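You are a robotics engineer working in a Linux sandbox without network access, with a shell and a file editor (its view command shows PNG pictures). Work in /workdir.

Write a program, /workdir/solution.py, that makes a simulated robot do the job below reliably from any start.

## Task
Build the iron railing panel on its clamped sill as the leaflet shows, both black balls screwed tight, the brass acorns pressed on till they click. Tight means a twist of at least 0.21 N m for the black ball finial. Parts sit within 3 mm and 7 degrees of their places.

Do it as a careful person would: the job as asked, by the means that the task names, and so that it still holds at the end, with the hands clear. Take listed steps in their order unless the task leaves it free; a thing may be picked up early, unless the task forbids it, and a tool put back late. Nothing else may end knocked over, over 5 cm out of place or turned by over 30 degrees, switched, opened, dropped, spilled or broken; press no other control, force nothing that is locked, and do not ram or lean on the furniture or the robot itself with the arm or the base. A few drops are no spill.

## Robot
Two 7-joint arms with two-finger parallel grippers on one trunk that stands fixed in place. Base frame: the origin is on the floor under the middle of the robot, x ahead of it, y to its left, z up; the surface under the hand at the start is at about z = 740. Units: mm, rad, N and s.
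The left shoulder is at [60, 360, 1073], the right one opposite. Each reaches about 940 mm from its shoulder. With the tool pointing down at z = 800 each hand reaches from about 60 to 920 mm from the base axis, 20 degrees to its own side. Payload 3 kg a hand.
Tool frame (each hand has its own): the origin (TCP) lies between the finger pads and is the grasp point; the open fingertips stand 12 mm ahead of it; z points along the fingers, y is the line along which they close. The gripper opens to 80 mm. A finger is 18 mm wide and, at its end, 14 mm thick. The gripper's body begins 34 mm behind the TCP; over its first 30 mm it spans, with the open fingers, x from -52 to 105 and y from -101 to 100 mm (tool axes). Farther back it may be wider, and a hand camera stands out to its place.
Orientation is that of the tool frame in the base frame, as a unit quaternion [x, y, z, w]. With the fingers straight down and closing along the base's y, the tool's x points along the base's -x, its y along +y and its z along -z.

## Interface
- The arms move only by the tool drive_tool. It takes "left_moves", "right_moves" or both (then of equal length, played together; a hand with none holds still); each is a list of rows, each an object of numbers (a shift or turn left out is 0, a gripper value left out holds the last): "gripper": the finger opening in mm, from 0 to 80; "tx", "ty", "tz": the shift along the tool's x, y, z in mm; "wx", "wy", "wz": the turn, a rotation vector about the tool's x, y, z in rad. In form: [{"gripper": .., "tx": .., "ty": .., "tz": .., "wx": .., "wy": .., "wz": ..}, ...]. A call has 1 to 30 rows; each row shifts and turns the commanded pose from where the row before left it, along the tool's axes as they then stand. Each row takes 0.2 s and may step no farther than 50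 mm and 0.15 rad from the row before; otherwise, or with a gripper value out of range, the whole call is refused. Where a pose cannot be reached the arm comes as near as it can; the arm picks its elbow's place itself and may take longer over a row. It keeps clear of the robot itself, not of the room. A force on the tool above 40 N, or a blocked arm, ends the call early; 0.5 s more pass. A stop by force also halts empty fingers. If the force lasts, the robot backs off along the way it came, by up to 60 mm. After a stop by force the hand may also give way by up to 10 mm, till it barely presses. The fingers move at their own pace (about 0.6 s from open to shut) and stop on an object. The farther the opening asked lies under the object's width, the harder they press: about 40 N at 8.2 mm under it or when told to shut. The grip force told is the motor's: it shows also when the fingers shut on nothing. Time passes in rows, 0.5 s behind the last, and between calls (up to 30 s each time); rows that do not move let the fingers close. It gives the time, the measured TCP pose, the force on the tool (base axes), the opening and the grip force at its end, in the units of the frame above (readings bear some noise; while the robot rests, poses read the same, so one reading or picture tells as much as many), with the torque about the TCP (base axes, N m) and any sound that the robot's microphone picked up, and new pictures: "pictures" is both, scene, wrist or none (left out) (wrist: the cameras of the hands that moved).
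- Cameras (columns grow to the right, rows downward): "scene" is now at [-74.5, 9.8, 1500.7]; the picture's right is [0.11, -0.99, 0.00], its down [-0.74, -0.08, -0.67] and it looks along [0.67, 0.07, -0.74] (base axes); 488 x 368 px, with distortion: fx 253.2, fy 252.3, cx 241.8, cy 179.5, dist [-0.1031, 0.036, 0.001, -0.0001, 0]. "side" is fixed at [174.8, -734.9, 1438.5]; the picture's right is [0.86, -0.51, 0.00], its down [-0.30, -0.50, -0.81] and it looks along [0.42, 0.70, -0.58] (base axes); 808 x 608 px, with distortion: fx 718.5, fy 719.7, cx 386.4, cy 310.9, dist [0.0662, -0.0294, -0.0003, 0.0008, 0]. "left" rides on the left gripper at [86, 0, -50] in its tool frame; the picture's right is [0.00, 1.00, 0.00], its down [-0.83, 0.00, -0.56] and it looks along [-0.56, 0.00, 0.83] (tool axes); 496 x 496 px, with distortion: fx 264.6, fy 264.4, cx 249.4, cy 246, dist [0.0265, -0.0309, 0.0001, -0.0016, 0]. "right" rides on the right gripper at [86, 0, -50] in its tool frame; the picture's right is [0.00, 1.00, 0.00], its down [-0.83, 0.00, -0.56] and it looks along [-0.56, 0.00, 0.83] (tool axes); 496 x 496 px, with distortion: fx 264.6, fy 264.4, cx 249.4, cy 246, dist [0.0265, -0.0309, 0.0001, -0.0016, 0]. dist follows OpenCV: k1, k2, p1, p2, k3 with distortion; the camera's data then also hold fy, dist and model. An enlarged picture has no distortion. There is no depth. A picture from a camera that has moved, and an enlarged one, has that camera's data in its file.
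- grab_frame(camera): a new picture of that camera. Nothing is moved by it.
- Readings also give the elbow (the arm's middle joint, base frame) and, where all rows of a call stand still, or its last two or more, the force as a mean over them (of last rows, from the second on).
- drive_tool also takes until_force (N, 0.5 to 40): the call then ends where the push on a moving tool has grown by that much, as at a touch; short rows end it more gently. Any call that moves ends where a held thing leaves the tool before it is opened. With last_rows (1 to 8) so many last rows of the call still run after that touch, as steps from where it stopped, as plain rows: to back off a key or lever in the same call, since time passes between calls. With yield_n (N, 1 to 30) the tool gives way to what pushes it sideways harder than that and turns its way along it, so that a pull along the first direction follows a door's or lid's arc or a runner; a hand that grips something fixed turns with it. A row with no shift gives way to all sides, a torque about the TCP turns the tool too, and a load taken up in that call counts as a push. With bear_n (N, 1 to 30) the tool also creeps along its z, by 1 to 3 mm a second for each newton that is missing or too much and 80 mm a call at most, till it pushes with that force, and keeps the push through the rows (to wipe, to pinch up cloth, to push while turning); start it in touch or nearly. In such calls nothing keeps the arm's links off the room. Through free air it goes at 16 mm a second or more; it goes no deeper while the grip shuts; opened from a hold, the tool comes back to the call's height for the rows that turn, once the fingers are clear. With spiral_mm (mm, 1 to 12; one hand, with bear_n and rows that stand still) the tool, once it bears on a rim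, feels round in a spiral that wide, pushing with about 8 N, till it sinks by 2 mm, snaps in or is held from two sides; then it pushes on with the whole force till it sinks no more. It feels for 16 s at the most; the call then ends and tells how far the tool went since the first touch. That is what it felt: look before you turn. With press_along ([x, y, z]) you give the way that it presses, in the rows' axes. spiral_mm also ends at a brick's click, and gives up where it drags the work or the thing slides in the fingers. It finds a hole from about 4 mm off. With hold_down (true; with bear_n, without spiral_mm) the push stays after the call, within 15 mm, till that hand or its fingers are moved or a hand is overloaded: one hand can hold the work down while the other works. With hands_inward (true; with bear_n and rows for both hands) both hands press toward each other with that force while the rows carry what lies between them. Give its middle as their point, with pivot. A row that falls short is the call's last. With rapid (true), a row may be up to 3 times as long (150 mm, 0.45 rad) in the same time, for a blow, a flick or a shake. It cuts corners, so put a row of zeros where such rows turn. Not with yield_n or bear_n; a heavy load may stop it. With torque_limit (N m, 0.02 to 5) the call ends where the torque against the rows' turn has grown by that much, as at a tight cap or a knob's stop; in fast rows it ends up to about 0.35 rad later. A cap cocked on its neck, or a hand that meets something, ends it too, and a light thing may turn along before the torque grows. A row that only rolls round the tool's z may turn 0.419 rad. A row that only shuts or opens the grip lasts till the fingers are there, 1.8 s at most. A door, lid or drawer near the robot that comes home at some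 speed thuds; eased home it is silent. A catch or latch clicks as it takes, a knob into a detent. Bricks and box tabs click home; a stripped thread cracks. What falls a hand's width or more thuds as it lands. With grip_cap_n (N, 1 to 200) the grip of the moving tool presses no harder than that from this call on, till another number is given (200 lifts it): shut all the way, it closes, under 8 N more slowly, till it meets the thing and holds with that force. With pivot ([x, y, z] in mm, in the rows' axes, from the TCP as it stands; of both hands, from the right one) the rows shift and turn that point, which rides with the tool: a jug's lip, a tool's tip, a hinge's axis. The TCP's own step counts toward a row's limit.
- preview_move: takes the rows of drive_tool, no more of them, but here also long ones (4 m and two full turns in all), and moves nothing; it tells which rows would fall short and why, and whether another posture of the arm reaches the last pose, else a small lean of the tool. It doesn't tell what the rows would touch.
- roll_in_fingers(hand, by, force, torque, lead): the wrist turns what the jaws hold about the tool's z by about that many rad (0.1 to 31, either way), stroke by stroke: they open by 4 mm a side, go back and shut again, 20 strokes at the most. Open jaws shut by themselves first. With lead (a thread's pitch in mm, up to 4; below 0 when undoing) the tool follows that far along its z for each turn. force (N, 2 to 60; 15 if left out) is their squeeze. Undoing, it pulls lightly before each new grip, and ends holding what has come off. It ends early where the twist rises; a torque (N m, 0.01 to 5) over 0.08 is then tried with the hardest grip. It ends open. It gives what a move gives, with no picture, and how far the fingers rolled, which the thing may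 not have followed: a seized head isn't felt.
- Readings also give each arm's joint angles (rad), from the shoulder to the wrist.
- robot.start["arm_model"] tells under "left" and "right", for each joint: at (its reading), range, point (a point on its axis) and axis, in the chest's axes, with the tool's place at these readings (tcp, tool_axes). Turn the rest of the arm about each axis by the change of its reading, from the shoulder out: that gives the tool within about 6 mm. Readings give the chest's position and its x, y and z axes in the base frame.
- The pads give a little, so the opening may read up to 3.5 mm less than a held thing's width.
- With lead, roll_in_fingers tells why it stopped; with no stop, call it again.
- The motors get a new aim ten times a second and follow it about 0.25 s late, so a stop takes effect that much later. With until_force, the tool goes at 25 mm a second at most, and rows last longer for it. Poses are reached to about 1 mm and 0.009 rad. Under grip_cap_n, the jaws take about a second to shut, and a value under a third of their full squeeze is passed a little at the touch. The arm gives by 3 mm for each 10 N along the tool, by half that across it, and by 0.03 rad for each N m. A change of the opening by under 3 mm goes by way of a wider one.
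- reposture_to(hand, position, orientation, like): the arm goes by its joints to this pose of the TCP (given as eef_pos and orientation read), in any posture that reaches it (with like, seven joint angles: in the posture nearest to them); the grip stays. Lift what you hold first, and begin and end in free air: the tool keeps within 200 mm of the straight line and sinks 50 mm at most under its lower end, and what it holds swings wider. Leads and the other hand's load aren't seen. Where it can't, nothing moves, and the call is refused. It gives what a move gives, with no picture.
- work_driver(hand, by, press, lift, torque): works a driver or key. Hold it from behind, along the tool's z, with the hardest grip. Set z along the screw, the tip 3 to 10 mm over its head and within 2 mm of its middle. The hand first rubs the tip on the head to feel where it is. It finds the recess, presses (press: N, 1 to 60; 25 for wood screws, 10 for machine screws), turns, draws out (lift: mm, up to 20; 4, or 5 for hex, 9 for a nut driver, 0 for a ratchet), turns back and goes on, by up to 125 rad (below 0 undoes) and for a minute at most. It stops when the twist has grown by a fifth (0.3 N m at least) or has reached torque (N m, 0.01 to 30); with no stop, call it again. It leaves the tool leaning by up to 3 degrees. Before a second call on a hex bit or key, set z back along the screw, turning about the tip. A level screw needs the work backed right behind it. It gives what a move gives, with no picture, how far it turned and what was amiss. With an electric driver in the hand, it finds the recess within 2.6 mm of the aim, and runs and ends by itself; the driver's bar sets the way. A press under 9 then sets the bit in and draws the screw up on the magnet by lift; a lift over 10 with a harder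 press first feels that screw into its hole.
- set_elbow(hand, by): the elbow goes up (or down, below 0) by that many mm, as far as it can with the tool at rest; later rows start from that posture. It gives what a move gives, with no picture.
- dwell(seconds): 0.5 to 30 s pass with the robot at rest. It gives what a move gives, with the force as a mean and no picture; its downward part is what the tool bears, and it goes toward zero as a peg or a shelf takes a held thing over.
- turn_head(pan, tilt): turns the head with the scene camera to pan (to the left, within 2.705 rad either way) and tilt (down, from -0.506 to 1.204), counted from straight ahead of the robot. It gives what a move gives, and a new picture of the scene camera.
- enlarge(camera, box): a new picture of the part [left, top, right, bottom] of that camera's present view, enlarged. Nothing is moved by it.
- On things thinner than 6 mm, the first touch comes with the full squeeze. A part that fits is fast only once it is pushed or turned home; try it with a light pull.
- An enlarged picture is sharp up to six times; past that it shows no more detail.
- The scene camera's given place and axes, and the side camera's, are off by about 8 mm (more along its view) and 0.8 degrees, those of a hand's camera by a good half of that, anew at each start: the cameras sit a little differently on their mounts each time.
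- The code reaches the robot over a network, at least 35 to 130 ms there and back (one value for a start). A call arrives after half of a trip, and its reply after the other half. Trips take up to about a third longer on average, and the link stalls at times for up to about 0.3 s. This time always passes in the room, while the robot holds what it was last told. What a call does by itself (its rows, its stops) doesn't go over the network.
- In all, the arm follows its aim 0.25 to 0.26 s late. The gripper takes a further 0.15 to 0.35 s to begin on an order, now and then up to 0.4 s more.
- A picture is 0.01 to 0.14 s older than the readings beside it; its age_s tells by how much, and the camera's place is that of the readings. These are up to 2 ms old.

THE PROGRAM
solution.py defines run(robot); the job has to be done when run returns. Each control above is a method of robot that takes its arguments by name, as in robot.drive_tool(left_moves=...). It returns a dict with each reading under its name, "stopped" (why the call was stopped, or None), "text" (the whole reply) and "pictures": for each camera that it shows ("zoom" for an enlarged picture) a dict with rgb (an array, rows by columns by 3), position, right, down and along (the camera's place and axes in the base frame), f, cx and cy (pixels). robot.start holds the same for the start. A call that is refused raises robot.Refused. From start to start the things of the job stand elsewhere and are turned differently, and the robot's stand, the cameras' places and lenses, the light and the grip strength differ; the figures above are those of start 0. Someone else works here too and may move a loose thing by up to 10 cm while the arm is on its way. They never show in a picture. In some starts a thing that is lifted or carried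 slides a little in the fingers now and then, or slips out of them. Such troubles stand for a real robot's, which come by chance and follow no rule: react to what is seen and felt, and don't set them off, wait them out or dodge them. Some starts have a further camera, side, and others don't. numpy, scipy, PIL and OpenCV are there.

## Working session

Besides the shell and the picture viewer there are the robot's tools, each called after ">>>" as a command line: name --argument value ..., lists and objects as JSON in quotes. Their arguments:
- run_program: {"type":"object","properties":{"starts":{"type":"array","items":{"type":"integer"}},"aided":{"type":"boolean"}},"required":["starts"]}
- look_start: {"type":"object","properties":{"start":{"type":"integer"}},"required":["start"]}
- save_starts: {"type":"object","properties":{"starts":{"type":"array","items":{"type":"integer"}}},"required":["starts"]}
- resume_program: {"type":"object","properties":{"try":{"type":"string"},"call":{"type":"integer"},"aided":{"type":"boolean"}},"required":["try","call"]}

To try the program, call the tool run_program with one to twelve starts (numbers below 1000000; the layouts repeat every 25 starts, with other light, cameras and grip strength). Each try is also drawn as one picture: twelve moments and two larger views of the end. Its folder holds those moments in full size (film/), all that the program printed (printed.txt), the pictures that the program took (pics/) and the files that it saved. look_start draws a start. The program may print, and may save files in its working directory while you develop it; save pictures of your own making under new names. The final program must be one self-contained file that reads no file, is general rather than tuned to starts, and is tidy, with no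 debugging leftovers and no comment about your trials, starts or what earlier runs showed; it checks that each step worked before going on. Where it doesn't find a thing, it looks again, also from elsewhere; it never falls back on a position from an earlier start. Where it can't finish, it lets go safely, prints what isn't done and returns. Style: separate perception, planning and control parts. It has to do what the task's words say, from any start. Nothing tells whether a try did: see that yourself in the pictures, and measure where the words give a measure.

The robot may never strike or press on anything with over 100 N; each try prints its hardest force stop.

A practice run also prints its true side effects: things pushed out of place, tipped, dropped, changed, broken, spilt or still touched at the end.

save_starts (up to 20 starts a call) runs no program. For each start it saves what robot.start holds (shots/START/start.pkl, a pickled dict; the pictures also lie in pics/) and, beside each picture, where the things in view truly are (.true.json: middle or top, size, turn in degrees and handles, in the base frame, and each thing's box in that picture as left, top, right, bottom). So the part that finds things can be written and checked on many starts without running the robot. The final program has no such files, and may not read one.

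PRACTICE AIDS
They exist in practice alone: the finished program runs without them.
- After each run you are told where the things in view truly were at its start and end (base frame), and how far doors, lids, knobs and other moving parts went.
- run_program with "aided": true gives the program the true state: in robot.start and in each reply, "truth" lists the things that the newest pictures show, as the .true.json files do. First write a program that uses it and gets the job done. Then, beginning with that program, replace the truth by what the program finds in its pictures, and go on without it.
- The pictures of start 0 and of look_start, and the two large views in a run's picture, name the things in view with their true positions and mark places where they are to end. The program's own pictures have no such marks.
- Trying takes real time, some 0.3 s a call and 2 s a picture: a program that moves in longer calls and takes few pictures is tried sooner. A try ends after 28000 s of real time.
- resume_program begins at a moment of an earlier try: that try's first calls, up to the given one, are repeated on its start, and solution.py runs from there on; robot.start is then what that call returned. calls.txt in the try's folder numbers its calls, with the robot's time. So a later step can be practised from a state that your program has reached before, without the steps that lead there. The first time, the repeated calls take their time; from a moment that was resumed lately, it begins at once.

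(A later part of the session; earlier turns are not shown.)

```bash
cd /workdir; cat src/45_planner.py src/55_mover.py
```

```text
# ======================================================================
# Planning: free postures and routes
# ======================================================================

SIDES = ("left", "right")
OTHER = {"left": "right", "right": "left"}
TRAVEL_ROOM = 18.0
ARM_ROOM = 12.0


class Trouble(Exception):
    """A step did not work; the message says what was found."""


class Balked(Trouble):
    """The robot refused a move."""


def finger_boxes(opening):
    spans = []
    for sign in (-1, 1):
        inner = opening / 2
        spans += [(-9.5, 9.5, sign * inner, sign * (inner + 14.5), -6, 12.3),
                  (-10.5, 10.5, sign * (inner + 5), sign * (inner + 22), -17, -6),
                  (-11, 11, sign * (inner + 11), sign * (inner + 27), -34, -17)]
    return Boxes.spanning(spans)


PALM = Boxes.spanning([(-17, 17, -98, 98, -112, -40, 6),
                       (-53, -20, -18, 18, -83, -44),
                       (70, 110, -15, 15, -80, -43),
                       (20, 80, -8, 8, -98, -62),
                       (-5, 5, -5, 5, -190, -135, 41),
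                       (-27, 27, -92, 92, -112, -85),
                       (-31, 31, -92, 92, -160, -112)])


def hand_boxes(opening):
    return Boxes.joined([finger_boxes(opening), PALM])


@dataclass
class Limb:
    """What the planner knows of one arm."""
    chain: Chain
    joints: np.ndarray
    tool: np.ndarray
    opening: float = 80.0
    load: Boxes = field(default_factory=lambda: Boxes.spanning([]))

    def hand(self, opening=None):
        return Boxes.joined([hand_boxes(self.opening if opening is None else opening), self.load])

    def link_boxes(self, joints=None):
        frames = self.chain.frames(self.joints if joints is None else joints)
        return [boxes.placed(frames[:, link]) for link, boxes in self.chain.links]


@dataclass
class Plan:
    """A posture at the first of some tool poses, from which the others are reached straight."""
    cost: float
    joints: np.ndarray
    tools: list
    tag: object = None


class Planner:
    """Finds postures and joint-space routes that keep an arm off the room and the other arm."""

    def __init__(self, limbs):
        self.limbs = limbs
        self.random = np.random.default_rng(0)

    def body(self, side, joints=None, with_load=True):
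        """The boxes of an arm with its hand, as it stands or in another posture."""
        limb = self.limbs[side]
        tool = limb.tool if joints is None else limb.chain.tools(joints)
        hand = limb.hand() if with_load else hand_boxes(limb.opening)
        return Boxes.joined(limb.link_boxes(joints) + [hand.placed(tool)])

    def within_reach(self, tools):
        """Which of these tool poses at least one arm is long enough for."""
        return np.any([limb.chain.within_reach(tools) for limb in self.limbs.values()], axis=0)

    def stretch(self, points):
        """How far points lie out from the nearer shoulder."""
        shoulders = [limb.chain.points[1] for limb in self.limbs.values()]
        return np.min([np.linalg.norm((points - shoulder)[..., :2], axis=-1) for shoulder in shoulders], axis=0)

    def arm_room(self, side, joints, obstacles):
        """The least distance from the arm's links to the obstacles, for each posture."""
        sets = self.limbs[side].link_boxes(joints)
        return Boxes.joined(sets).gaps(obstacles).reshape(len(sets), -1).min(axis=0)

    def hand_room(self, side, tools, obstacles, hand=None):
        """The least distance from the hand and its load to the obstacles, for each tool pose."""
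        hand = self.limbs[side].hand() if hand is None else hand
        return hand.placed(tools).gaps(obstacles, 40.0).reshape(-1, len(hand)).min(axis=1)

    def room(self, side, joints, obstacles):
        tools = self.limbs[side].chain.tools(joints)
        return np.minimum(self.arm_room(side, joints, obstacles), self.hand_room(side, tools, obstacles))

    def postures(self, side, tools, obstacles, tries=20):
        """(cost, joints), best first, of postures at the first tool pose from which straight
        moves through the others stay within the joints' ranges and keep the links clear."""
        limb = self.limbs[side]
        chain = limb.chain
        seeds = EASY_POSTURE + self.random.normal(size=(tries, 7)) * [0.5, 0.4, 0.5, 0.3, 0.7, 0.4, 0.0]
        seeds[:, 6] = np.linspace(chain.low[6] + 0.3, chain.high[6] - 0.3, tries)
        eased, ok = chain.solve(tools[0], np.vstack([limb.joints, seeds]), ease=0.25)
        loose, loose_ok = chain.solve(tools[0], np.vstack([limb.joints, seeds]), rounds=25)
        first = np.vstack([eased[ok], loose[loose_ok]])
        if not len(first):
            return []
        first = first[np.unique(np.round(first / 0.12), axis=0, return_index=True)[1]]
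        joints, good = first, np.ones(len(first), bool)
        strain, room = chain.strain(first), self.arm_room(side, first, obstacles)
        good &= room > TRAVEL_ROOM + 2
        for tool in sampled_line(tools, 40.0, 0.2)[1:]:
            moved, ok = chain.solve(tool, joints, rounds=8)
            good &= ok & (np.abs(moved - joints).max(axis=1) < 0.5)
            joints = moved
            strain = np.maximum(strain, chain.strain(joints))
            room = np.minimum(room, self.arm_room(side, joints, obstacles))
        good &= room > ARM_ROOM
        cost = strain + 0.04 * ((first - limb.joints) ** 2).sum(axis=1) + 0.03 * np.maximum(0, 60 - room)
        return [(cost[k], first[k]) for k in np.argsort(cost) if good[k]]

    def choose(self, side, options, obstacles, keep=3, most=40):
        """The best plan for options (cost, tool poses, tag), or None; the first pose must be in free air."""
        options = sorted(options, key=lambda option: option[0])
        if not options:
            return None
        free = self.hand_room(side, np.array([tools[0] for _, tools, _ in options]), obstacles) > TRAVEL_ROOM
        free &= [self.limbs[side].chain.within_reach(np.array(tools)).all() for _, tools, _ in options]
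        plans = []
        for cost, tools, tag in list(itertools.compress(options, free))[:most]:
            if len(plans) >= keep or (plans and cost > min(plan.cost for plan in plans)):
                break
            postures = self.postures(side, tools, obstacles)
            if postures:
                plans.append(Plan(cost + postures[0][0], postures[0][1], tools, tag))
        return min(plans, key=lambda plan: plan.cost, default=None)

    def route(self, side, goal, obstacles, patience, table=None):
        """Joint-space waypoints from the present posture to the goal, or None.

        With a `table`, the tool stays over it, on the way where a dropped part would least likely leave it."""
        start = self.limbs[side].joints
        chain = self.limbs[side].chain
        ends = self.room(side, np.array([start, goal]), obstacles)
        border = table and min(90.0, table.inside(chain.tools([start, goal])[:, :3, 3]).min() - 15)

        def free(a, b):
            count = int(np.abs(a - b).max() / 0.035) + 2
            joints = np.linspace(a, b, count)
            if table and table.inside(chain.tools(joints)[:, :3, 3]).min() < border:
                return False
            need = np.full(count, TRAVEL_ROOM)
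            for end, room in zip((start, goal), ends):
                need = np.minimum(need, room - 1 + 40 * np.abs(joints - end).max(axis=1))
            return all((self.room(side, joints[k::4], obstacles) >= need[k::4]).all() for k in range(min(4, count)))

        paths = [[start, goal]]
        if table:
            paths = sorted(paths + self._late_rises(chain, start, goal), key=lambda path: table.drop_risk(
                chain.tools(np.vstack([np.linspace(a, b, 12) for a, b in zip(path, path[1:])]))[:, :3, 3]))
        for path in paths:
            if all(free(a, b) for a, b in zip(path, path[1:])):
                return path[1:]
        tools = chain.tools([start, goal])
        for height in (0, 60, 120, 200):
            top = tools[:, 2, 3].max() + height
            rise = [chain.solve(shifted(tool, EZ * (top - tool[2, 3])), joints)[0][0]
                    for tool, joints in zip(tools, (start, goal))]
            for shares in ((), (0.25, 0.5, 0.75)):
                path = [start, rise[0]] + [self._on_line(chain, *rise, share) for share in shares] + [rise[1], goal]
                if all(free(a, b) for a, b in zip(path, path[1:])):
                    return shortened(path, free)[1:]
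        path = self._grow_trees(chain, start, goal, free, patience)
        return None if path is None else shortened(path, free)[1:]

    @staticmethod
    def _late_rises(chain, start, goal):
        """Paths to a higher goal that reach its height only after a share of the way."""
        first, last = chain.tools([start, goal])
        way, paths = last[:3, 3] - first[:3, 3], []
        for share in (0, 0.2, 0.35, 0.5, 0.65, 0.8) if way[2] > 50 else ():
            joints = start + share * (goal - start)
            tool = pose(first[:3, 3] + way * (share, share, 0), chain.tools(joints)[0, :3, :3])
            low, high = (chain.solve(shifted(tool, EZ * height), joints)[0][0] for height in (20, way[2]))
            paths += [[start, high, goal]] + [[start, low, goal], [start, low, high, goal]] * (share > 0)
        return paths

    @staticmethod
    def _on_line(chain, a, b, share):
        """The posture between two others, with the tool pulled onto the straight line between them."""
        joints = a + share * (b - a)
        first, last, tool = chain.tools([a, b, joints])
        return chain.solve(pose(between(first, last, share)[:3, 3], tool[:3, :3]), joints, rounds=10)[0][0]

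    def _grow_trees(self, chain, start, goal, free, patience):
        trees = [[(start, None)], [(goal, None)]]
        for count in range(patience):
            mine, theirs = trees[count % 2], trees[1 - count % 2]
            share = self.random.random()
            middle = (start * share + goal * (1 - share) + 0.5 * EASY_POSTURE) / 1.5
            aim = np.clip(middle + self.random.normal(size=7) * 0.6, chain.low + 0.2, chain.high - 0.2)
            near = min(mine, key=lambda node: np.linalg.norm(node[0] - aim))
            new = near[0] + (aim - near[0]) * min(1, 0.7 / np.linalg.norm(aim - near[0]))
            if not free(near[0], new):
                continue
            mine.append((new, near))
            far = min(theirs, key=lambda node: np.linalg.norm(node[0] - new))
            if free(new, far[0]):
                path = lineage(mine[-1])[::-1] + lineage(far)
                return path if count % 2 == 0 else path[::-1]
        return None


def lineage(node):
    return [] if node is None else [node[0]] + lineage(node[1])


def shortened(path, free):
    out, at = [path[0]], 0
    while at < len(path) - 1:
        at = next(k for k in range(len(path) - 1, at, -1) if k == at + 1 or free(path[at], path[k]))
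        out.append(path[at])
    return out


def sampled_line(tools, step, turn):
    """Poses along straight moves through the given ones, the first included."""
    out = [tools[0]]
    for a, b in zip(tools, tools[1:]):
        distance, angle = apart(a, b)
        count = max(1, int(np.ceil(max(distance / step, angle / turn))))
        out += [between(a, b, (k + 1) / count) for k in range(count)]
    return out
# ======================================================================
# Control: free moves of both arms
# ======================================================================

ARMS_APART = 38.0
NEAR_PARKING = ((330, 345, 1130), (390, 345, 1130), (330, 290, 1130))
FAR_PARKING = ((230, 560, 1160), (230, 480, 1160), (230, 400, 1200))


class Mover:
    """Plans and makes the arms' free moves among the things on the bench."""

    def __init__(self, rig):
        self.rig, self.arms = rig, rig.arms
        self.planner = Planner({side: arm.limb for side, arm in rig.arms.items()})
        self.bench = None
        self.unseen = Boxes.spanning([(300, 1500, -1500, 1500, 0, 1000), ROBOT_PLATE, HEAD_POLE])

    def surroundings(self, skip=()):
        return Boxes.joined([self.unseen] + ([self.bench.obstacles(skip)] if self.bench else []))

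    def obstacles(self, side, skip=()):
        return Boxes.joined([self.surroundings(skip), self.planner.body(OTHER[side]).grown(8)])

    def crowded(self, side, plan):
        """Whether the other arm stands where the plan takes this one."""
        ahead = [plan.joints]
        for tool in plan.tools[1:]:
            ahead.append(self.arms[side].limb.chain.solve(tool, ahead[-1])[0][0])
        return self.planner.room(side, np.array(ahead), self.planner.body(OTHER[side])).min() < ARMS_APART

    def try_go(self, side, plan):
        """Travels to the plan's first pose if there is a way, with the other arm sent aside where need be."""
        if not self.crowded(side, plan) and self.travel(side, plan, 0):
            return True
        for spots in (NEAR_PARKING, FAR_PARKING):
            self.park(OTHER[side], spots)
            if not self.crowded(side, plan) and self.travel(side, plan):
                return True
        return False

    def go(self, side, plan):
        if not self.try_go(side, plan):
            raise Trouble(f"no free way for the {side} arm")

    def travel(self, side, plan, patience=300):
        """Goes to the plan's first pose if there is a free way; a held part stays over the table if it can."""
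        arm, obstacles, route = self.arms[side], self.obstacles(side), None
        if arm.part is not None:
            route = self.planner.route(side, plan.joints, obstacles, min(patience, 60), self.bench)
        if arm.part is None or patience:
            route = route or self.planner.route(side, plan.joints, obstacles, patience)
        try:
            for joints in route or ():
                start = arm.limb.joints
                stopped = arm.swing(joints, plan.tools[0] if joints is route[-1] else None)
                arm.check(None)
                if stopped:
                    arm.swing(start)
                    arm.check(stopped)
        except Balked:
            return False
        return route is not None

    def back_off(self, side):
        """Rises till the hand and its load are in free air, if they are not."""
        arm = self.arms[side]
        obstacles = self.obstacles(side)
        tools = np.array([shifted(arm.tool, EZ * height) for height in range(0, 200, 10)])
        hand = Boxes.joined([arm.limb.hand(), finger_boxes(80)])
        free = self.planner.hand_room(side, tools, obstacles, hand) > TRAVEL_ROOM
        if free.any() and not free[0]:
            arm.check(arm.rise(10.0 * free.argmax(), until_force=20.0))

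    def park(self, side, spots=NEAR_PARKING):
        """Sends the arm to wait at one of the spots on its own side; tells whether it got there."""
        arm, outward = self.arms[side], 1 if side == "left" else -1
        places = np.array(spots, float) * (1, outward, 1)
        if arm.part is not None:
            places = [self.bench.point(-110, outward * aside, 340) for aside in (330, 250)]
        if min(np.linalg.norm(arm.tool[:3, 3] - place) for place in places) < 20:
            return True
        options = [(abs(heading) + rank, [pose(place, tool_down(heading))], None)
                   for rank, place in enumerate(places) for heading in (0, 0.8, -0.8)]
        plan = self.planner.choose(side, options, self.obstacles(side))
        return plan is not None and self.travel(side, plan)
```

```bash
cd /workdir; grep -n "REFUSED" -B2 runs/045_start235/trace.txt | cut -c1-420 | head -40; echo; sed -n 1,160p src/50_control.py
```

```text
319-319 495/0.9 548.4 reposture_to {'hand': 'left'} [[507.6, 90.5, 914.2], [0.0, 0.1, 0.6], 79.9, 0.0]
320-320 496/1.5 551.1 reposture_to {'hand': 'left'} [[386.0, -205.4, 820.6], [-0.6, -0.7, 0.2], 79.9, 0.1]
321:321 reposture_to REFUSED the robot refused reposture_to: it found no way there; nothing moved
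322-322 497/0.7 552.4 reposture_to {'hand': 'left'} [[338.9, -261.9, 814.0], [-0.1, -0.6, -1.2], 79.9, 0.0]
323:323 reposture_to REFUSED the robot refused reposture_to: it found no way there; nothing moved
324-324 498/1.0 554.3 reposture_to {'hand': 'right'} [[230.2, -560.1, 1160.0], [-0.5, 0.4, -0.7], 79.6, 0.1]
325:325 reposture_to REFUSED the robot refused reposture_to: it found no way there; nothing moved
326:326 reposture_to REFUSED the robot refused reposture_to: it found no way there; nothing moved
327-327 500/1.1 556.8 reposture_to {'hand': 'right'} [[330.3, -344.6, 1130.0], [0.3, -0.3, -0.2], 79.6, 0.0]
328:328 reposture_to REFUSED the robot refused reposture_to: it found no way there; nothing moved
329-329 501/0.9 558.6 reposture_to {'hand': 'right'} [[230.2, -559.9, 1160.2], [0.4, 0.6, 0.5], 79.6, 0.1]
330:330 reposture_to REFUSED the robot refused reposture_to: it found no way there; nothing moved
331:331 reposture_to REFUSED the robot refused reposture_to: it found no way there; nothing moved
332-332 503/1.1 561.2 reposture_to {'hand': 'right'} [[330.5, -344.4, 1129.6], [0.0, 0.1, 0.3], 79.6, 0.0]
333:333 reposture_to REFUSED the robot refused reposture_to: it found no way there; nothing moved
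334-334 505/1.2 563.0 reposture_to {'hand': 'right'} [[230.0, -560.4, 1160.0], [-0.5, -0.4, -0.3], 79.6, 0.1]
335:335 reposture_to REFUSED the robot refused reposture_to: it found no way there; nothing moved
336:336 reposture_to REFUSED the robot refused reposture_to: it found no way there; nothing moved
337-337 507/1.1 565.6 reposture_to {'hand': 'right'} [[330.5, -344.5, 1130.2], [-0.9, 0.0, 0.9], 79.6, 0.1]
338:338 reposture_to REFUSED the robot refused reposture_to: it found no way there; nothing moved
339-339 508/1.0 567.4 reposture_to {'hand': 'right'} [[230.2, -560.0, 1160.1], [0.1, 0.2, 0.2], 79.6, 0.1]
340:340 reposture_to REFUSED the robot refused reposture_to: it found no way there; nothing moved
341:341 reposture_to REFUSED the robot refused reposture_to: it found no way there; nothing moved
342-342 510/0.7 569.8 reposture_to {'hand': 'right'} [[330.4, -345.1, 1129.9], [0.4, -0.3, -0.1], 79.6, 0.1]
343:343 reposture_to REFUSED the robot refused reposture_to: it found no way there; nothing moved
344-344 511/0.9 571.7 reposture_to {'hand': 'right'} [[229.9, -559.5, 1160.3], [0.1, -0.2, 0.1], 79.6, 0.1]
345:345 reposture_to REFUSED the robot refused reposture_to: it found no way there; nothing moved
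346:346 reposture_to REFUSED the robot refused reposture_to: it found no way there; nothing moved
347-347 513/1.0 574.9 reposture_to {'hand': 'right'} [[329.7, -345.6, 1129.9], [-0.5, 0.5, -0.7], 79.6, 0.1]
348:348 reposture_to REFUSED the robot refused reposture_to: it found no way there; nothing moved
349-349 514/1.3 577.5 reposture_to {'hand': 'right'} [[230.5, -559.5, 1159.8], [0.0, 0.1, -0.1], 79.6, 0.1]
350:350 reposture_to REFUSED the robot refused reposture_to: it found no way there; nothing moved
351:351 reposture_to REFUSED the robot refused reposture_to: it found no way there; nothing moved
352-352 517/1.1 580.1 reposture_to {'hand': 'right'} [[330.6, -344.8, 1129.6], [-0.2, 0.6, -0.4], 79.6, 0.1]
353:353 reposture_to REFUSED the robot refused reposture_to: it found no way there; nothing moved
354-354 518/0.8 582.0 reposture_to {'hand': 'right'} [[230.2, -559.8, 1159.6], [-0.4, -0.6, 0.5], 79.6, 0.0]
355:355 reposture_to REFUSED the robot refused reposture_to: it found no way there; nothing moved
356:356 reposture_to REFUSED the robot refused reposture_to: it found no way there; nothing moved
357-357 520/1.0 585.3 reposture_to {'hand': 'right'} [[330.1, -344.9, 1129.9], [0.1, -0.5, 1.2], 79.6, 0.1]
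358:358 reposture_to REFUSED the robot refused reposture_to: it found no way there; nothing moved

# ======================================================================
# Control: the robot's calls and one arm's moves
# ======================================================================

class Rig:
    """The robot and its newest readings."""

    def __init__(self, robot):
        self.robot = robot
        self.readings = dict(robot.start)
        self.sounds = []
        chest = np.array(robot.start["chest axes"], float)
        chest = pose(robot.start["chest position"], axes_from(chest[2], chest[1]))
        self.arms = {side: Arm(self, side, Chain(robot.start["arm_model"][side], chest)) for side in SIDES}

    def call(self, control, **arguments):
        try:
            reply = getattr(self.robot, control)(**arguments)
        except self.robot.Refused as refusal:
            raise Balked(f"the robot refused {control}: {refusal}") from refusal
        self.readings.update(reply)
        self.sounds += [line for line in reply["text"].splitlines() if line.startswith("heard")]
        for arm in self.arms.values():
            arm.refresh()
        return reply


class Arm:
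    """Moves one hand and keeps track of its commanded pose."""

    def __init__(self, rig, side, chain):
        self.rig, self.side = rig, side
        self.limb = Limb(chain, np.array(self.reading("joint angles")), self.tool)
        self.aim = self.seen_at = self.tool
        self.moved = False
        self.part = None
        self.grasp = None
        self.held_gap = 0.0

    def reading(self, name):
        return self.rig.readings[f"{self.side}_{name}"]

    def refresh(self):
        self.limb.joints = np.array(self.reading("joint angles"))
        self.limb.tool, self.limb.opening = self.tool, self.gap

    @property
    def tool(self):
        return pose(self.reading("eef_pos"), Rotation.from_quat(self.reading("orientation")).as_matrix())

    @property
    def gap(self):
        return float(self.reading("finger_gap"))

    @property
    def force(self):
        return np.array(self.reading("wrist_force"), float)

    @property
    def torque(self):
        return np.array(self.reading("wrist_torque"), float)

    def drive(self, rows, **options):
        self.moved = True
        return self.rig.call("drive_tool", **{f"{self.side}_moves": rows}, **options)

    def glide(self, goal, step=30.0, turn=0.1, **options):
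        """Goes straight to the goal in rows of `step` mm; returns why it was stopped, or None."""
        line = sampled_line([self.aim, goal], step, turn)
        for first in range(0, len(line) - 1, 30):
            piece = line[first:first + 31]
            rows = []
            for a, b in zip(piece, piece[1:]):
                change = inverse(a) @ b
                values = np.r_[change[:3, 3], turn_vector(change[:3, :3])]
                rows.append(dict(zip(("tx", "ty", "tz", "wx", "wy", "wz"), map(float, values))))
            self.aim = piece[-1]
            reply = self.drive(rows, **options)
            if reply["stopped"]:
                self.aim = self.tool
                return reply["stopped"]
        return None

    def settle(self):
        """Lets the last move die away."""
        if self.moved:
            self.rig.call("dwell", seconds=0.5)
            for arm in self.rig.arms.values():
                arm.moved = False

    def check(self, stopped):
        """Raises if the held part has slipped, or if a free move was stopped."""
        if self.part is not None and abs(self.gap - self.held_gap) > 4:
            self.held_gap = self.gap
            raise Trouble(f"the {self.part.shape.name} has slipped in the {self.side} hand")
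        if stopped:
            raise Trouble(f"the {self.side} arm was stopped: {stopped}")

    def swing(self, joints, tool=None, halvings=5):
        """Goes by the joints to a posture, in halves where the robot will not do it at once."""
        chain = self.limb.chain
        goal = chain.tools(joints)[0] if tool is None else tool
        start = self.limb.joints
        if np.abs(joints - start).max() <= 1.6:
            try:
                reply = self.rig.call("reposture_to", hand=self.side, position=goal[:3, 3].tolist(),
                                      orientation=Rotation.from_matrix(goal[:3, :3]).as_quat().tolist(),
                                      like=[float(q) for q in joints])
            except Balked:
                if np.abs(joints - start).max() < 0.25:
                    raise
            else:
                self.moved = True
                self.aim = self.tool if reply["stopped"] else goal
                return reply["stopped"]
        if not halvings:
            raise Balked(f"the {self.side} arm does not get into its posture")
        return self.swing((start + joints) / 2, None, halvings - 1) or self.swing(joints, tool, halvings - 1)

    def set_fingers(self, opening, **options):
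        return self.drive([{"gripper": float(opening)}], **options)

    def open_wide(self):
        if self.gap < 70:
            self.set_fingers(80)

    def note_load(self):
        """Tells the planner what hangs in the hand."""
        self.limb.load = (Boxes.spanning([]) if self.part is None
                          else self.part.shape.boxes.placed(inverse(self.grasp.hold)))

    def lower(self, goal, force, beyond=3.0, step=4.0):
        """Goes down through the goal till it touches; returns how far over the goal it ended."""
        self.glide(shifted(goal, -EZ * beyond), step, until_force=force)
        self.check(None)
        return self.tool[2, 3] - goal[2, 3]

    def rise(self, height, step=12.0, **options):
        return self.glide(shifted(self.aim, EZ * height), step, **options)

    def rise_clear(self, plan):
        """Goes back up to the height at which the plan began."""
        self.check(self.rise(plan.tools[0][2, 3] - self.aim[2, 3]))

    def roll(self, by, torque):
        """Turns what stands between the fingers along its thread; returns how far, and why that ended early."""
        reply = self.rig.call("roll_in_fingers", hand=self.side, by=by, force=20.0, torque=torque,
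                              lead=float(np.sign(by)) * THREAD_PITCH)
        self.aim, self.moved = self.tool, True
        return abs(float(reply["fingers rolled"])), reply["stopped"]

    def twist(self, angle):
        """Turns about the tool's z; returns the torque with which it then turns what it holds."""
        self.glide(self.aim @ turned(EZ * angle))
        return float(-self.torque @ self.tool[:3, 2])
```

```bash
cd /workdir; cat src/40_kinematics.py; cat dev/t23.py dev/off.py dev/dbg.py; sed -n 310,326p runs/045_start235/calls.txt | cut -c1-400; tail -8 runs/045_start235/trace.txt | cut -c1-200
```

```text
# ======================================================================
# Planning: the arms' kinematics
# ======================================================================

EASY_POSTURE = np.array([0.2, 0.0, 0.0, 2.2, 0.0, 1.0, -0.5])
POSTURE_WEIGHT = np.array([0.6, 0.6, 1.0, 0.2, 0.6, 0.2, 0.1])
JOINT_MARGIN = 0.1


class Chain:
    """One arm's joints and link volumes, from the model that the robot gives."""

    def __init__(self, model, chest):
        self.rest = np.array(model["at"], float)
        self.low, self.high = np.array(model["range"], float).T
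        self.points = apply(chest, model["point"])
        self.axes = np.array([chest[:3, :3] @ unit(a) for a in model["axis"]])
        tool_axes = np.array(model["tool_axes"], float)
        self.tool = chest @ pose(model["tcp"], axes_from(tool_axes[2], tool_axes[1]))
        self.skew = np.array([np.cross(np.eye(3), a) for a in self.axes])
        self.links = self._link_volumes()
        bends = np.tile(self.rest, (60, 1))
        bends[:, 3] = np.linspace(self.low[3], self.high[3], len(bends))
        wrists = self.frames(bends)[:, 3, :3] @ np.r_[self.points[4], 1]
        self.length = np.linalg.norm(wrists - self.points[1], axis=1).max()

    def _link_volumes(self):
        shoulder, _, upper, elbow, wrist, _, _ = self.points
        hinge, side = self.axes[3], -self.axes[5] * np.sign(shoulder[1])
        forward = unit(self.axes[4] * np.sign(self.axes[4] @ (wrist - elbow)))
        root = wrist + forward * ((elbow - wrist) @ forward)
        back = -self.tool[:3, 2]
        axle = self.tool[:3, 3] + back * ((wrist - self.tool[:3, 3]) @ back)
        return [(1, Boxes.capsule(shoulder + 0.4 * (upper - shoulder), upper, 66)),
                (2, Boxes.capsule(elbow - 55 * hinge, elbow + 55 * hinge, 62)),
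                (3, Boxes.capsule(root + 30 * forward, wrist - 200 * forward, 66)),
                (4, Boxes.capsule(wrist - 190 * forward + 55 * side, wrist + 85 * side, 48)),
                (4, Boxes.capsule(wrist - 5 * side, wrist + 70 * side, 52)),
                (5, Boxes.capsule(axle + 40 * back, axle - 55 * back, 52))]

    def frames(self, joints):
        """The motion of each link from the model's posture, for rows of joint angles."""
        change = np.atleast_2d(joints) - self.rest
        turn = (np.eye(3) + np.sin(change)[..., None, None] * self.skew
                + (1 - np.cos(change))[..., None, None] * (self.skew @ self.skew))
        out = np.zeros(change.shape + (4, 4))
        out[..., :3, :3] = turn
        out[..., :3, 3] = self.points - (turn @ self.points[..., None])[..., 0]
        out[..., 3, 3] = 1
        for k in range(1, 7):
            out[:, k] = out[:, k - 1] @ out[:, k]
        return out

    def tools(self, joints):
        return self.frames(joints)[:, 6] @ self.tool

    def within_reach(self, tools):
        """Which of these tool poses the stretched arm is long enough for."""
        wrist = apply(inverse(self.tool), self.points[4])
        shoulder = np.einsum("...i,...ij->...j", self.points[1] - tools[..., :3, 3], tools[..., :3, :3])
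        aside = np.linalg.norm(shoulder[..., :2], axis=-1) - np.linalg.norm(wrist[:2])
        return np.hypot(aside, shoulder[..., 2] - wrist[2]) < self.length

    def solve(self, goal, seeds, rounds=40, ease=0.0):
        """Joint angles near the seeds that reach the goal, and which of them do."""
        joints = np.array(np.atleast_2d(seeds), float)
        low, high = self.low + JOINT_MARGIN, self.high - JOINT_MARGIN
        for count in range(rounds + 1):
            frames = self.frames(joints)
            tools = frames[:, 6] @ self.tool
            miss = np.hstack([(goal[..., :3, 3] - tools[:, :3, 3]) / 300,
                              turn_vector(goal[..., :3, :3] @ tools[:, :3, :3].transpose(0, 2, 1))])
            error = np.linalg.norm(miss, axis=1)
            if count == rounds or (not ease and error.max() < 1e-3):
                break
            axes = (frames[..., :3, :3] @ self.axes[..., None])[..., 0]
            points = (frames[..., :3, :3] @ self.points[..., None])[..., 0] + frames[..., :3, 3]
            jacobian = np.concatenate([np.cross(axes, tools[:, None, :3, 3] - points) / 300, axes], axis=2)
            square = jacobian.transpose(0, 2, 1) @ jacobian + 2e-3 * np.eye(6)
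            drift = np.zeros_like(joints)
            if count < rounds - 10:
                drift = ease * POSTURE_WEIGHT * (EASY_POSTURE - joints)
            wanted = miss[..., None] - jacobian.transpose(0, 2, 1) @ drift[..., None]
            step = drift + (jacobian @ np.linalg.solve(square, wanted))[..., 0]
            step *= np.minimum(1, 0.5 / np.maximum(np.abs(step).max(axis=1, keepdims=True), 1e-9))
            joints = np.clip(joints + step, low, high)
        return joints, error < 5e-3

    def strain(self, joints):
        """How awkward each posture is."""
        room = np.minimum(joints - self.low, self.high - joints)
        return ((POSTURE_WEIGHT * (joints - EASY_POSTURE) ** 2).sum(axis=-1)
                + 30 * (np.maximum(0, 0.4 - room) ** 2).sum(axis=-1))
from off import *
from t6 import Fake
def state_job(run,st,call):
    with open(rundir((run,st))+'/states.pkl','rb') as f:
        while True:
            d=pickle.load(f)
            if d['call']==call: break
    r=Fake();r.start=tr.start(st%25);r.start['arm_model']=d['arm_model'];job=Job(r)
    b=job.mover.bench=bench_of(d['things']);job.mover.unseen=Boxes.spanning([]);job.set_up(b)
    for s,k in zip(job.seats,d['seats']): s.part=None if k is None else b.things[k]
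    for side,a in job.arms.items():
        aim,k,g,gap=d['arms'][side]
        if 'joints' in d: a.limb.joints,a.limb.tool=d['joints'][side]
        else:
            P=job.mover.planner.postures(side,[aim],Boxes.spanning([]))
            if P: a.limb.joints,a.limb.tool=P[0][1],aim
        if k: a.part=b.things[k];a.grasp=Grasp(g[0],g[1],square=g[2],hooked=len(g)>3 and g[3]);a.note_load();a.part.frame=a.limb.tool@inverse(g[0])
    return job
if __name__=='__main__':
    job=state_job(13,18,533);b=job.bench;arm=job.arms['left'];p=arm.part
    for t in b.things: print(t.shape.name,t.state,b.local(t.middle).round(),end='; ')
    for spots in job.transfers.table_berths(p,10):
        bs=job.resting_berths(p,spots,True)
        L=job.transfers.landings(p.shape,[(0.,arm.grasp)],bs,b.obstacles([p]))
        print(b.local(spots[0].frame[:3,3]),heading_of(spots[0].frame),spots[0].cost,len(L),job.transfers.landing('left',p,arm.grasp,bs) is not None)
import glob,pickle,sys,time,types
sys.path.insert(0,'/workdir/dev')
exec(compile('\n\n'.join(open(f).read() for f in sorted(glob.glob('/workdir/src/[0-9]*.py'))),'SRC','exec'),globals())
open('/tmp/SRC.py','w').write('\n\n'.join(open(f).read() for f in sorted(glob.glob('/workdir/src/[0-9]*.py'))))
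import tr
from mont import mont
from PIL import Image
np.set_printoptions(precision=2,suppress=True,linewidth=170)
log=print
SHAPES={s.name:s for s in (SCROLL,BAR,POST,RAIL,BALL,ACORN,LEAFLET,RACK,BLOCK,BATTENS,SILL)}
def rundir(n): return glob.glob(f'/workdir/runs/{n:03d}_*')[0] if isinstance(n,int) else '/workdir/runs/%03d_start%d'%n
def shots(n):
    out=[]
    for name in sorted(glob.glob(rundir(n)+'/shots*.pkl')):
        with open(name,'rb') as f:
            while True:
                try: out.append(pickle.load(f))
                except EOFError: break
    return out
def states(n):
    out=[]
    with open(rundir(n)+'/states.pkl','rb') as f:
        while True:
            try: out.append(pickle.load(f))
            except EOFError: return out
def view(d):
    p=dict(d['picture']);p['rgb']=cv2.imdecode(p['rgb'],cv2.IMREAD_COLOR)
    v=picture_view(p,d['frame'],d['white'],tuple(Boxes(*x) for x in d['robot']));v.rgb=p['rgb'];v.n=d['n'];return v
def bench_of(things):
    b=Bench(things[0][1]);old=[t for t in things if t[0]=='batten']
    b.things+= [Thing(SHAPES[n],f,s) if n!='batten' else Thing(BATTENS,b.frame@pose((-140,0,0)),'fixed' if f is old[0][1] else 'missing') for n,f,s in things[1:]];return b
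def show(v,things=(),sight=None,k=1):
    im=(np.clip(v.image*(.72,.62,.48),0,1)**.75*255).astype('uint8')
    if sight is not None: im[~sight.open]=(im[~sight.open]*.5+(0,0,90)).astype('uint8')
    im=cv2.resize(im,None,fx=k,fy=k,interpolation=cv2.INTER_CUBIC)
    for t in things:
        p,_=outline(v,t.shape,t.frame)
        if len(p):
            for u in (v.project(apply(t.frame,p))+.5)*k-.5:
                if 0<=u[0]<im.shape[1]-1 and 0<=u[1]<im.shape[0]-1: im[int(round(u[1])),int(round(u[0]))]=(0,255,0)
    return im

# ---- development logging ----
import builtins, pickle, time
_f = open('out.txt', 'w')
_t0 = time.time()
def log(*a):
    np.set_printoptions(precision=2, suppress=True, linewidth=170)
    builtins.print(*a, file=_f, flush=True)
_call = Rig.call
_cf = open('trace.txt', 'w')
_n = [0]
def _traced(self, control, **k):
    t = time.time(); _n[0] += 1
    try:
        r = _call(self, control, **k)
    except Exception as e:
        builtins.print(_n[0], control, 'REFUSED', e, file=_cf, flush=True); raise
    h = k.get('hand') or ('left' if 'left_moves' in k else 'right' if 'right_moves' in k else None)
    s = {a: (len(b) if a.endswith('moves') and len(b) > 1 else ([{x: round(y, 3) for x, y in b[0].items() if abs(y) > 1e-4 or x == 'gripper'}] if a.endswith('moves') else b)) for a, b in k.items() if a not in ('like', 'orientation', 'position')}
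    extra = [l for l in r['text'].split('\n') if not l.startswith(('left_', 'right_', 'time_s', 'chest', 'head', 'left joints', 'right joints', 'taken', 'truth'))]
    if h: extra += [r.get(h + x) for x in ('_eef_pos', '_wrist_force', '_finger_gap', '_finger_force')]
    builtins.print(_n[0], '%.0f/%.1f' % (time.time() - _t0, time.time() - t), r.get('time_s'), control, s, extra, file=_cf, flush=True)
    return r
Rig.call = _traced
_shots = []
_view_of = Eyes.view_of
def _keep(self, name, picture, frame):
    v = _view_of(self, name, picture, frame)
    b = self.mover.bench
    pk = lambda B: (B.centre, B.axes, B.half, B.radius)
    d = dict(n=len(_shots), call=_n[0], name=name, picture=picture, frame=frame, white=np.median(self.whites[name], axis=0), last_white=self.whites[name][-1],
             robot=[pk(x) for x in v.robot], tools={s: a.tool for s, a in self.arms.items()}, gaps={s: a.gap for s, a in self.arms.items()},
             joints={s: a.limb.joints for s, a in self.arms.items()},
             things=b and [(t.shape.name, t.frame, t.state) for t in b.things], truth=self.rig.readings.get('truth'))
    d['picture'] = {k: (cv2.imencode('.png', x)[1] if k == 'rgb' else x) for k, x in picture.items()}
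    v.n = len(_shots); _shots.append(1)
    with open('shots%02d.pkl' % (v.n // 40), 'ab') as f: pickle.dump(d, f)
    return v
Eyes.view_of = _keep
import base64, traceback
_SHAPES={s.name:s for s in (SCROLL,BAR,POST,RAIL,BALL,ACORN,LEAFLET,RACK,BLOCK,BATTENS,SILL)}
_START={}
def checkpoint(job):
    b=job.bench
    if b is None: return
    lens={k:{x:(np.zeros(y.shape[:2]+(3,),'uint8').shape if x=='rgb' else y) for x,y in p.items()} for k,p in job.rig.robot.start['pictures'].items()}
    d=dict(things=[(t.shape.name,t.frame,t.state) for t in b.things],mounts=job.eyes.mounts,whites=job.eyes.whites,call=_n[0],
      seats=[b.things.index(s.part) if s.part else None for s in job.seats],lens=lens,arm_model=job.rig.robot.start['arm_model'],
      joints={s:(a.limb.joints,a.limb.tool) for s,a in job.arms.items()},
      arms={s:(a.aim,a.part and b.things.index(a.part),a.part and (a.grasp.hold,a.grasp.width,a.grasp.square,a.grasp.hooked),a.held_gap) for s,a in job.arms.items()})
    with open('states.pkl','ab') as f: pickle.dump(d,f)
    log('-- call',_n[0],'t',job.rig.readings['time_s'],'real %.0f'%(time.time()-_t0),'cpu %.0f'%time.process_time())
class _Proxy:
    def __init__(s,r,start): s._r=r;s.start=start
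    def __getattr__(s,k): return getattr(s._r,k)
def resumed(robot,blob):
    d=pickle.loads(base64.b64decode(blob))
    st=dict(robot.start);st['arm_model']=d['arm_model']
    st['pictures']={k:{x:(np.zeros(y,'uint8') if x=='rgb' else y) for x,y in p.items()} for k,p in d['lens'].items()}
    job=Job(_Proxy(robot,st));_n[0]=d['call']
    b=Bench(d['things'][0][1]);b.things+=[Thing(_SHAPES[n],f,s) for n,f,s in d['things'][1:]]
    job.mover.bench=b;job.mover.unseen=Boxes.spanning([]);job.eyes.level=b.level
    job.eyes.mounts,job.eyes.whites=d['mounts'],d['whites']
    job.set_up(b)
    for s,k in zip(job.seats,d['seats']): s.part=None if k is None else b.things[k]
    for s,(aim,k,g,gap) in d['arms'].items():
        a=job.arms[s];a.aim=aim;a.held_gap=gap
        if k: a.part=b.things[k];a.grasp=Grasp(g[0],g[1],square=g[2],hooked=len(g)>3 and g[3]);a.note_load()
    return job
310 533.5 s reposture_to
311 534.6 s dwell
312 534.7 s enlarge
313 537.4 s reposture_to
314 539.7 s reposture_to
315 540.8 s dwell
316 540.9 s enlarge
317 544.2 s reposture_to
318 546.7 s reposture_to
319 548.4 s reposture_to
320 551.1 s reposture_to
321 552.4 s reposture_to
322 554.3 s reposture_to
323 556.8 s reposture_to
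324 558.6 s reposture_to
325 561.2 s reposture_to
326 563.0 s reposture_to
366 reposture_to REFUSED the robot refused reposture_to: it found no way there; nothing moved
367 527/0.9 595.0 reposture_to {'hand': 'right'} [[331.1, -344.7, 1129.6], [0.8, -0.5, 0.5], 79.6, 0.1]
368 reposture_to REFUSED the robot refused reposture_to: it found no way there; nothing moved
369 528/1.0 596.9 reposture_to {'hand': 'right'} [[230.1, -560.1, 1160.5], [0.6, -0.6, -0.5], 79.6, 0.0]
370 reposture_to REFUSED the robot refused reposture_to: it found no way there; nothing moved
371 530/1.4 599.5 reposture_to {'hand': 'left'} [[495.9, 79.5, 1099.1], [0.1, -0.1, 0.1], 79.9, 0.0]
372 531/1.1 602.0 reposture_to {'hand': 'left'} [[329.9, 344.8, 1130.0], [-0.5, 0.2, 0.3], 79.9, 0.1]
373 532/1.0 604.5 reposture_to {'hand': 'right'} [[329.4, -346.0, 1130.2], [-0.3, 0.8, 0.6], 79.6, 0.0]
```

```bash
cd /workdir; grep -n "transfer\|TROUBLE\|-- call\|drag\|^held\|^grip\|^inspect\|^set" runs/045_start228/out.txt | tail -130 | cut -c1-200
```

```text
39:grip rail right short -0.4 gap 25.3 of 25.0 [ 0.3  0.2 -0.3] lean 0.05
40:set down rail [-140.  -25.   16.] short 13.3
41:inspect rail [36, 37, 38] 0.97 0.81 [-139.56  -24.07   16.  ] (1.0343521107579399, 0.000622329536858173)
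42:-- call 159 t 246.2 real 287 cpu 40
43:-- call 159 t 246.2 real 295 cpu 43
44:inspect scroll [39, 40] 1.00 0.89 [-213.83 -134.41    7.75] (0.3208077920098429, 0.0017806395859990907)
45:transfer scroll [-213.83 -134.41    7.75] -> seat [   0.  -112.5   28.8] left width 52 cost 3.68 leans 0.79 0.79
48:grip scroll left short -0.4 gap 51.4 of 52.0 [0.3 0.  0. ] lean 0.79
49:held scroll [42, 43] 0.77 0.87 slide [-1.23 -0.11  1.8 ] turn [-2.38 27.71  1.1 ]
52:-- call 206 t 322.6 real 340 cpu 45
53:transfer scroll [ -20.58 -377.98   52.5 ] -> seat [  0.  112.5  28.8] right width 52 cost 0.89 leans 0.00 0.00
56:grip scroll right short 0.4 gap 51.1 of 52.0 [-0.4  0.9  0.9] lean 0.00
57:held scroll [47, 48] 0.57 0.94 slide [0.14 0.03 0.38] turn [-3.64 -2.19  5.2 ]
60:-- call 236 t 368.9 real 374 cpu 46
61:inspect scroll [51, 52] 1.00 0.88 [-126.   -460.36    7.75] (0.12274220710366744, 0.00012680467594304684)
62:transfer scroll [-126.   -460.36    7.75] -> seat [ 0.  37.5 28.8] right width 52 cost 4.39 leans 0.26 1.31
65:grip scroll right short 0.1 gap 51.7 of 52.0 [ 0.2 -0.7  0. ] lean 0.26
66:held scroll [54, 55] 0.45 0.98 slide [0.58 0.08 0.61] turn [  3.97 -11.2   -4.83]
69:-- call 278 t 427.1 real 421 cpu 49
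70:inspect scroll [58, 59] 1.00 0.84 [ 275.29 -350.58    7.75] (0.5817910361102915, 0.0008303597202096114)
71:transfer scroll [ 275.29 -350.58    7.75] -> seat [   0.  -112.5   28.8] right width 52 cost 4.70 leans 0.26 1.31
74:grip scroll right short 0.4 gap 52.0 of 52.0 [0.  0.4 0.4] lean 0.26
75:held scroll [61, 62] 0.56 0.93 slide [-0.09  0.04  0.82] turn [  7.23 -17.46  -4.06]
78:-- call 323 t 495.2 real 466 cpu 50
79:-- call 323 t 495.2 real 470 cpu 54
80:inspect bar [65, 66] 1.00 0.94 [ 40.49 275.07  94.35] (0.6099416872649566, 0.0)
81:transfer bar [ 40.49 275.07  94.35] -> seat [  0.  -75.   28.8] left width 14 cost 0.49 leans 0.00 0.00
84:grip bar left short -1.1 gap 13.7 of 14.0 [ 0.7 -0.3  0.6] lean 0.00
85:held bar [68, 69] 0.27 0.75 slide [ 3.88 -0.02  0.66] turn [-0.47 68.04 -0.04]
86:held bar [70, 71] 0.45 0.93 slide [-3.56  0.06 -1.06] turn [ -1.47 -67.74   0.13]
87:held bar [72, 73] 0.41 0.85 slide [ 1.15 -0.22  1.02] turn [ 8.69  2.05 -0.05]
89:held bar [74, 75] 0.40 0.79 slide [-1.    0.18 -1.05] turn [-5.72 -2.05  1.46]
92:-- call 389 t 601.2 real 545 cpu 58
93:inspect bar [78, 79] 1.00 0.90 [ 40.4  335.23  94.28] (0.45596891711162774, 0.0)
94:transfer bar [ 40.4  335.23  94.28] -> seat [ 0.  75.  28.8] left width 14 cost 0.67 leans 0.00 0.00
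97:grip bar left short -0.8 gap 13.8 of 14.0 [ 0.7 -0.3 -0.9] lean 0.00
98:held bar [81, 82] 0.39 0.88 slide [-0.1  -0.05 -0.74] turn [-0.87 -0.1  -0.  ]
101:-- call 434 t 674.9 real 592 cpu 61
102:inspect bar [85, 86] 0.88 0.94 [ 40.96 395.13  94.39] (0.35022478086151193, 0.0)
103:transfer bar [ 40.96 395.13  94.39] -> seat [ 0.   0.  28.8] left width 14 cost 0.34 leans 0.00 0.00
106:grip bar left short -0.9 gap 14.1 of 14.0 [1.  0.3 0. ] lean 0.00
107:held bar [88, 89] 0.44 0.90 slide [-0.54 -0.13 -0.21] turn [ 2.99  6.14 -0.  ]
110:-- call 473 t 734.0 real 638 cpu 62
111:-- call 473 t 734.0 real 638 cpu 62
112:inspect post [92, 93] 0.99 0.85 [-59.36 305.17  93.4 ] (0.4801020961174466, 0.0)
113:transfer post [-59.36 305.17  93.4 ] -> seat [  0.  150.   28.8] left width 16 cost 0.45 leans 0.00 0.00
116:grip post left short -0.9 gap 16.0 of 16.0 [-0.2  0.7  0.3] lean 0.00
117:TROUBLE the post has slipped in the left hand 496 
118:-- call 496 t 769.8 real 665 cpu 64
120:-- call 506 t 786.7 real 676 cpu 65
121:inspect post [97, 98] 1.00 0.96 [ 74.45 -67.13   7.78] (0.7005406445948753, 0.01593164251566252)
122:inspect post [99, 100] 0.97 0.91 [-59.06 365.47  93.56] (0.561568484669013, 0.0)
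123:transfer post [-59.06 365.47  93.56] -> seat [   0.  -150.    28.8] left width 16 cost 0.50 leans 0.00 0.00
126:grip post left short 0.2 gap 15.8 of 16.0 [ 0.2 -0.6  0.3] lean 0.00
127:held post [102, 103] 0.56 0.99 slide [0.04 0.05 0.93] turn [ 0.97 -2.3  -0.  ]
130:-- call 551 t 858.7 real 727 cpu 67
131:-- call 558 t 886.1 real 741 cpu 69
132:inspect post [106, 107] 1.00 0.95 [ 74.66 -66.97   7.78] (0.2795565837790604, 0.00032790836108683314)
133:-- call 577 t 936.3 real 770 cpu 72
134:inspect post [108, 109] 1.00 0.96 [ 74.34 -67.14   7.78] (0.3795893529583552, 0.00043150569543145537)
135:-- call 596 t 985.5 real 795 cpu 76
136:inspect post [110, 111] 1.00 0.95 [ 74.72 -66.84   7.78] (0.4841941833797058, 8.402722450763883e-05)
137:-- call 615 t 1034.4 real 816 cpu 79
138:inspect post [112, 113] 1.00 0.96 [ 74.73 -66.9    7.78] (0.05875711381967464, 9.869925191483873e-05)
139:-- call 634 t 1083.7 real 840 cpu 82
140:inspect post [114, 115] 1.00 0.95 [ 74.62 -66.92   7.78] (0.11396965655328957, 3.1069863989554206e-06)
141:-- call 653 t 1132.6 real 864 cpu 85
142:inspect post [116, 117] 1.00 0.96 [ 74.49 -66.82   7.78] (0.21582031920142586, 0.0009999394043122031)
143:-- call 672 t 1181.5 real 888 cpu 88
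144:inspect post [118, 119] 1.00 0.95 [ 74.8  -66.78   7.78] (0.304411200346048, 0.00014617489087545617)
145:-- call 691 t 1230.5 real 910 cpu 91
146:inspect post [120, 121] 1.00 0.95 [ 74.72 -66.83   7.78] (0.0957267932559958, 7.244328073536623e-05)
147:-- call 710 t 1279.7 real 933 cpu 94
148:inspect post [122, 123] 1.00 0.96 [ 74.83 -66.82   7.78] (0.09114338997460648, 0.00044504427579275475)
149:-- call 729 t 1328.9 real 956 cpu 98
150:inspect post [124, 125] 1.00 0.96 [ 75.05 -66.54   7.78] (0.30126324491580625, 0.0012302211137311676)
151:-- call 748 t 1378.2 real 978 cpu 101
152:inspect post [126, 127] 1.00 0.95 [ 75.35 -66.41   7.78] (0.26797542918181616, 0.0009591208622328568)
153:-- call 767 t 1427.2 real 1002 cpu 104
154:inspect post [128, 129] 1.00 0.96 [ 75.46 -66.5    7.78] (0.11752267464565717, 0.000787388809619499)
155:-- call 786 t 1478.7 real 1028 cpu 108
156:inspect post [130, 131] 1.00 0.96 [ 75.5  -66.44   7.78] (0.0770540821881227, 4.324092307524644e-05)
157:-- call 805 t 1528.2 real 1051 cpu 111
158:inspect post [132, 133] 1.00 0.96 [ 75.53 -66.52   7.78] (0.08598001658096045, 0.00010564263444863886)
159:-- call 824 t 1579.2 real 1072 cpu 115
160:inspect post [134, 135] 1.00 0.95 [ 75.52 -66.41   7.78] (0.10581232337546023, 0.00011749452478832914)
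161:-- call 843 t 1629.5 real 1095 cpu 118
162:inspect post [136, 137] 1.00 0.95 [ 75.91 -66.22   7.78] (0.32925416829657167, 0.001676998062179801)
163:-- call 862 t 1679.3 real 1116 cpu 121
164:inspect post [138, 139] 1.00 0.97 [ 75.86 -66.27   7.78] (0.07687750046785687, 9.80541632712821e-05)
165:-- call 881 t 1729.9 real 1136 cpu 125
166:inspect post [140, 141] 1.00 0.95 [ 75.91 -66.2    7.78] (0.07209680892343469, 0.0002448392484916165)
167:-- call 900 t 1780.4 real 1157 cpu 128
168:inspect post [142, 143] 1.00 0.95 [ 75.95 -66.13   7.78] (0.07881050945951756, 2.6683887718234315e-05)
169:-- call 919 t 1829.4 real 1179 cpu 131
170:inspect post [144, 145] 1.00 0.96 [ 76.2  -66.15   7.78] (0.2576385541949717, 6.158637799355536e-05)
171:-- call 938 t 1879.6 real 1202 cpu 136
172:inspect post [146, 147] 1.00 0.96 [ 76.33 -65.99   7.78] (0.1961484890088903, 0.00032779002288200874)
173:-- call 957 t 1931.0 real 1228 cpu 140
174:inspect post [148, 149] 1.00 0.96 [ 76.15 -66.04   7.78] (0.19292952441935957, 8.569969945757378e-05)
175:-- call 976 t 1983.1 real 1252 cpu 144
176:inspect post [150, 151] 1.00 0.95 [ 76.33 -65.92   7.78] (0.1913404831115715, 0.0003368029336265617)
177:-- call 995 t 2033.0 real 1275 cpu 148
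178:inspect post [152, 153] 1.00 0.95 [ 76.26 -66.     7.78] (0.08427869354354124, 0.0003213175925173572)
179:-- call 1014 t 2083.6 real 1300 cpu 152
180:inspect post [154, 155] 1.00 0.95 [ 76.25 -65.8    7.78] (0.19921380744724718, 9.79568084484607e-05)
181:-- call 1033 t 2134.9 real 1324 cpu 156
182:inspect post [156, 157] 1.00 0.94 [ 76.47 -65.95   7.78] (0.2527876582466951, 0.0002639931226552518)
183:-- call 1052 t 2184.9 real 1347 cpu 160
184:inspect post [158, 159] 1.00 0.95 [ 76.44 -65.77   7.78] (0.18178586220240472, 5.116984665968296e-05)
185:-- call 1071 t 2235.0 real 1369 cpu 164
186:inspect post [160, 161] 1.00 0.95 [ 76.65 -65.66   7.78] (0.1775989723619975, 0.0010579025154670032)
187:-- call 1090 t 2284.8 real 1389 cpu 168
188:inspect post [162, 163] 1.00 0.96 [ 76.69 -65.64   7.78] (0.037659280681085185, 3.8754042852902e-05)
189:-- call 1109 t 2334.2 real 1411 cpu 172
190:inspect post [164, 165] 1.00 0.95 [ 76.54 -65.42   7.78] (0.27724363877882013, 0.00016085180001874255)
191:-- call 1128 t 2385.0 real 1432 cpu 176
192:inspect post [166, 167] 1.00 0.95 [ 76.66 -65.55   7.78] (0.18536662026063128, 6.472725571200678e-05)
193:-- call 1147 t 2434.2 real 1452 cpu 179
194:inspect post [168, 169] 1.00 0.95 [ 76.58 -65.53   7.78] (0.08517765885425214, 4.540925438449997e-05)
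195:-- call 1166 t 2483.5 real 1473 cpu 183
196:inspect post [170, 171] 1.00 0.95 [ 76.64 -65.62   7.78] (0.11155932962718308, 9.645423845475864e-06)
197:-- call 1185 t 2535.1 real 1495 cpu 187
198:inspect post [172, 173] 1.00 0.95 [ 76.66 -65.5    7.78] (0.12217388783288989, 0.00020544785852818332)
199:-- call 1204 t 2584.7 real 1516 cpu 191
200:inspect post [174, 175] 1.00 0.95 [ 77.03 -65.35   7.78] (0.39084473124980523, 3.767600076600002e-05)
201:-- call 1223 t 2635.4 real 1536 cpu 195
202:inspect post [176, 177] 1.00 0.95 [ 76.77 -65.43   7.78] (0.2568794557228404, 0.0001814583820556406)
203:-- call 1242 t 2685.7 real 1557 cpu 199
204:-- call 1244 t 2690.0 real 1558 cpu 199
```

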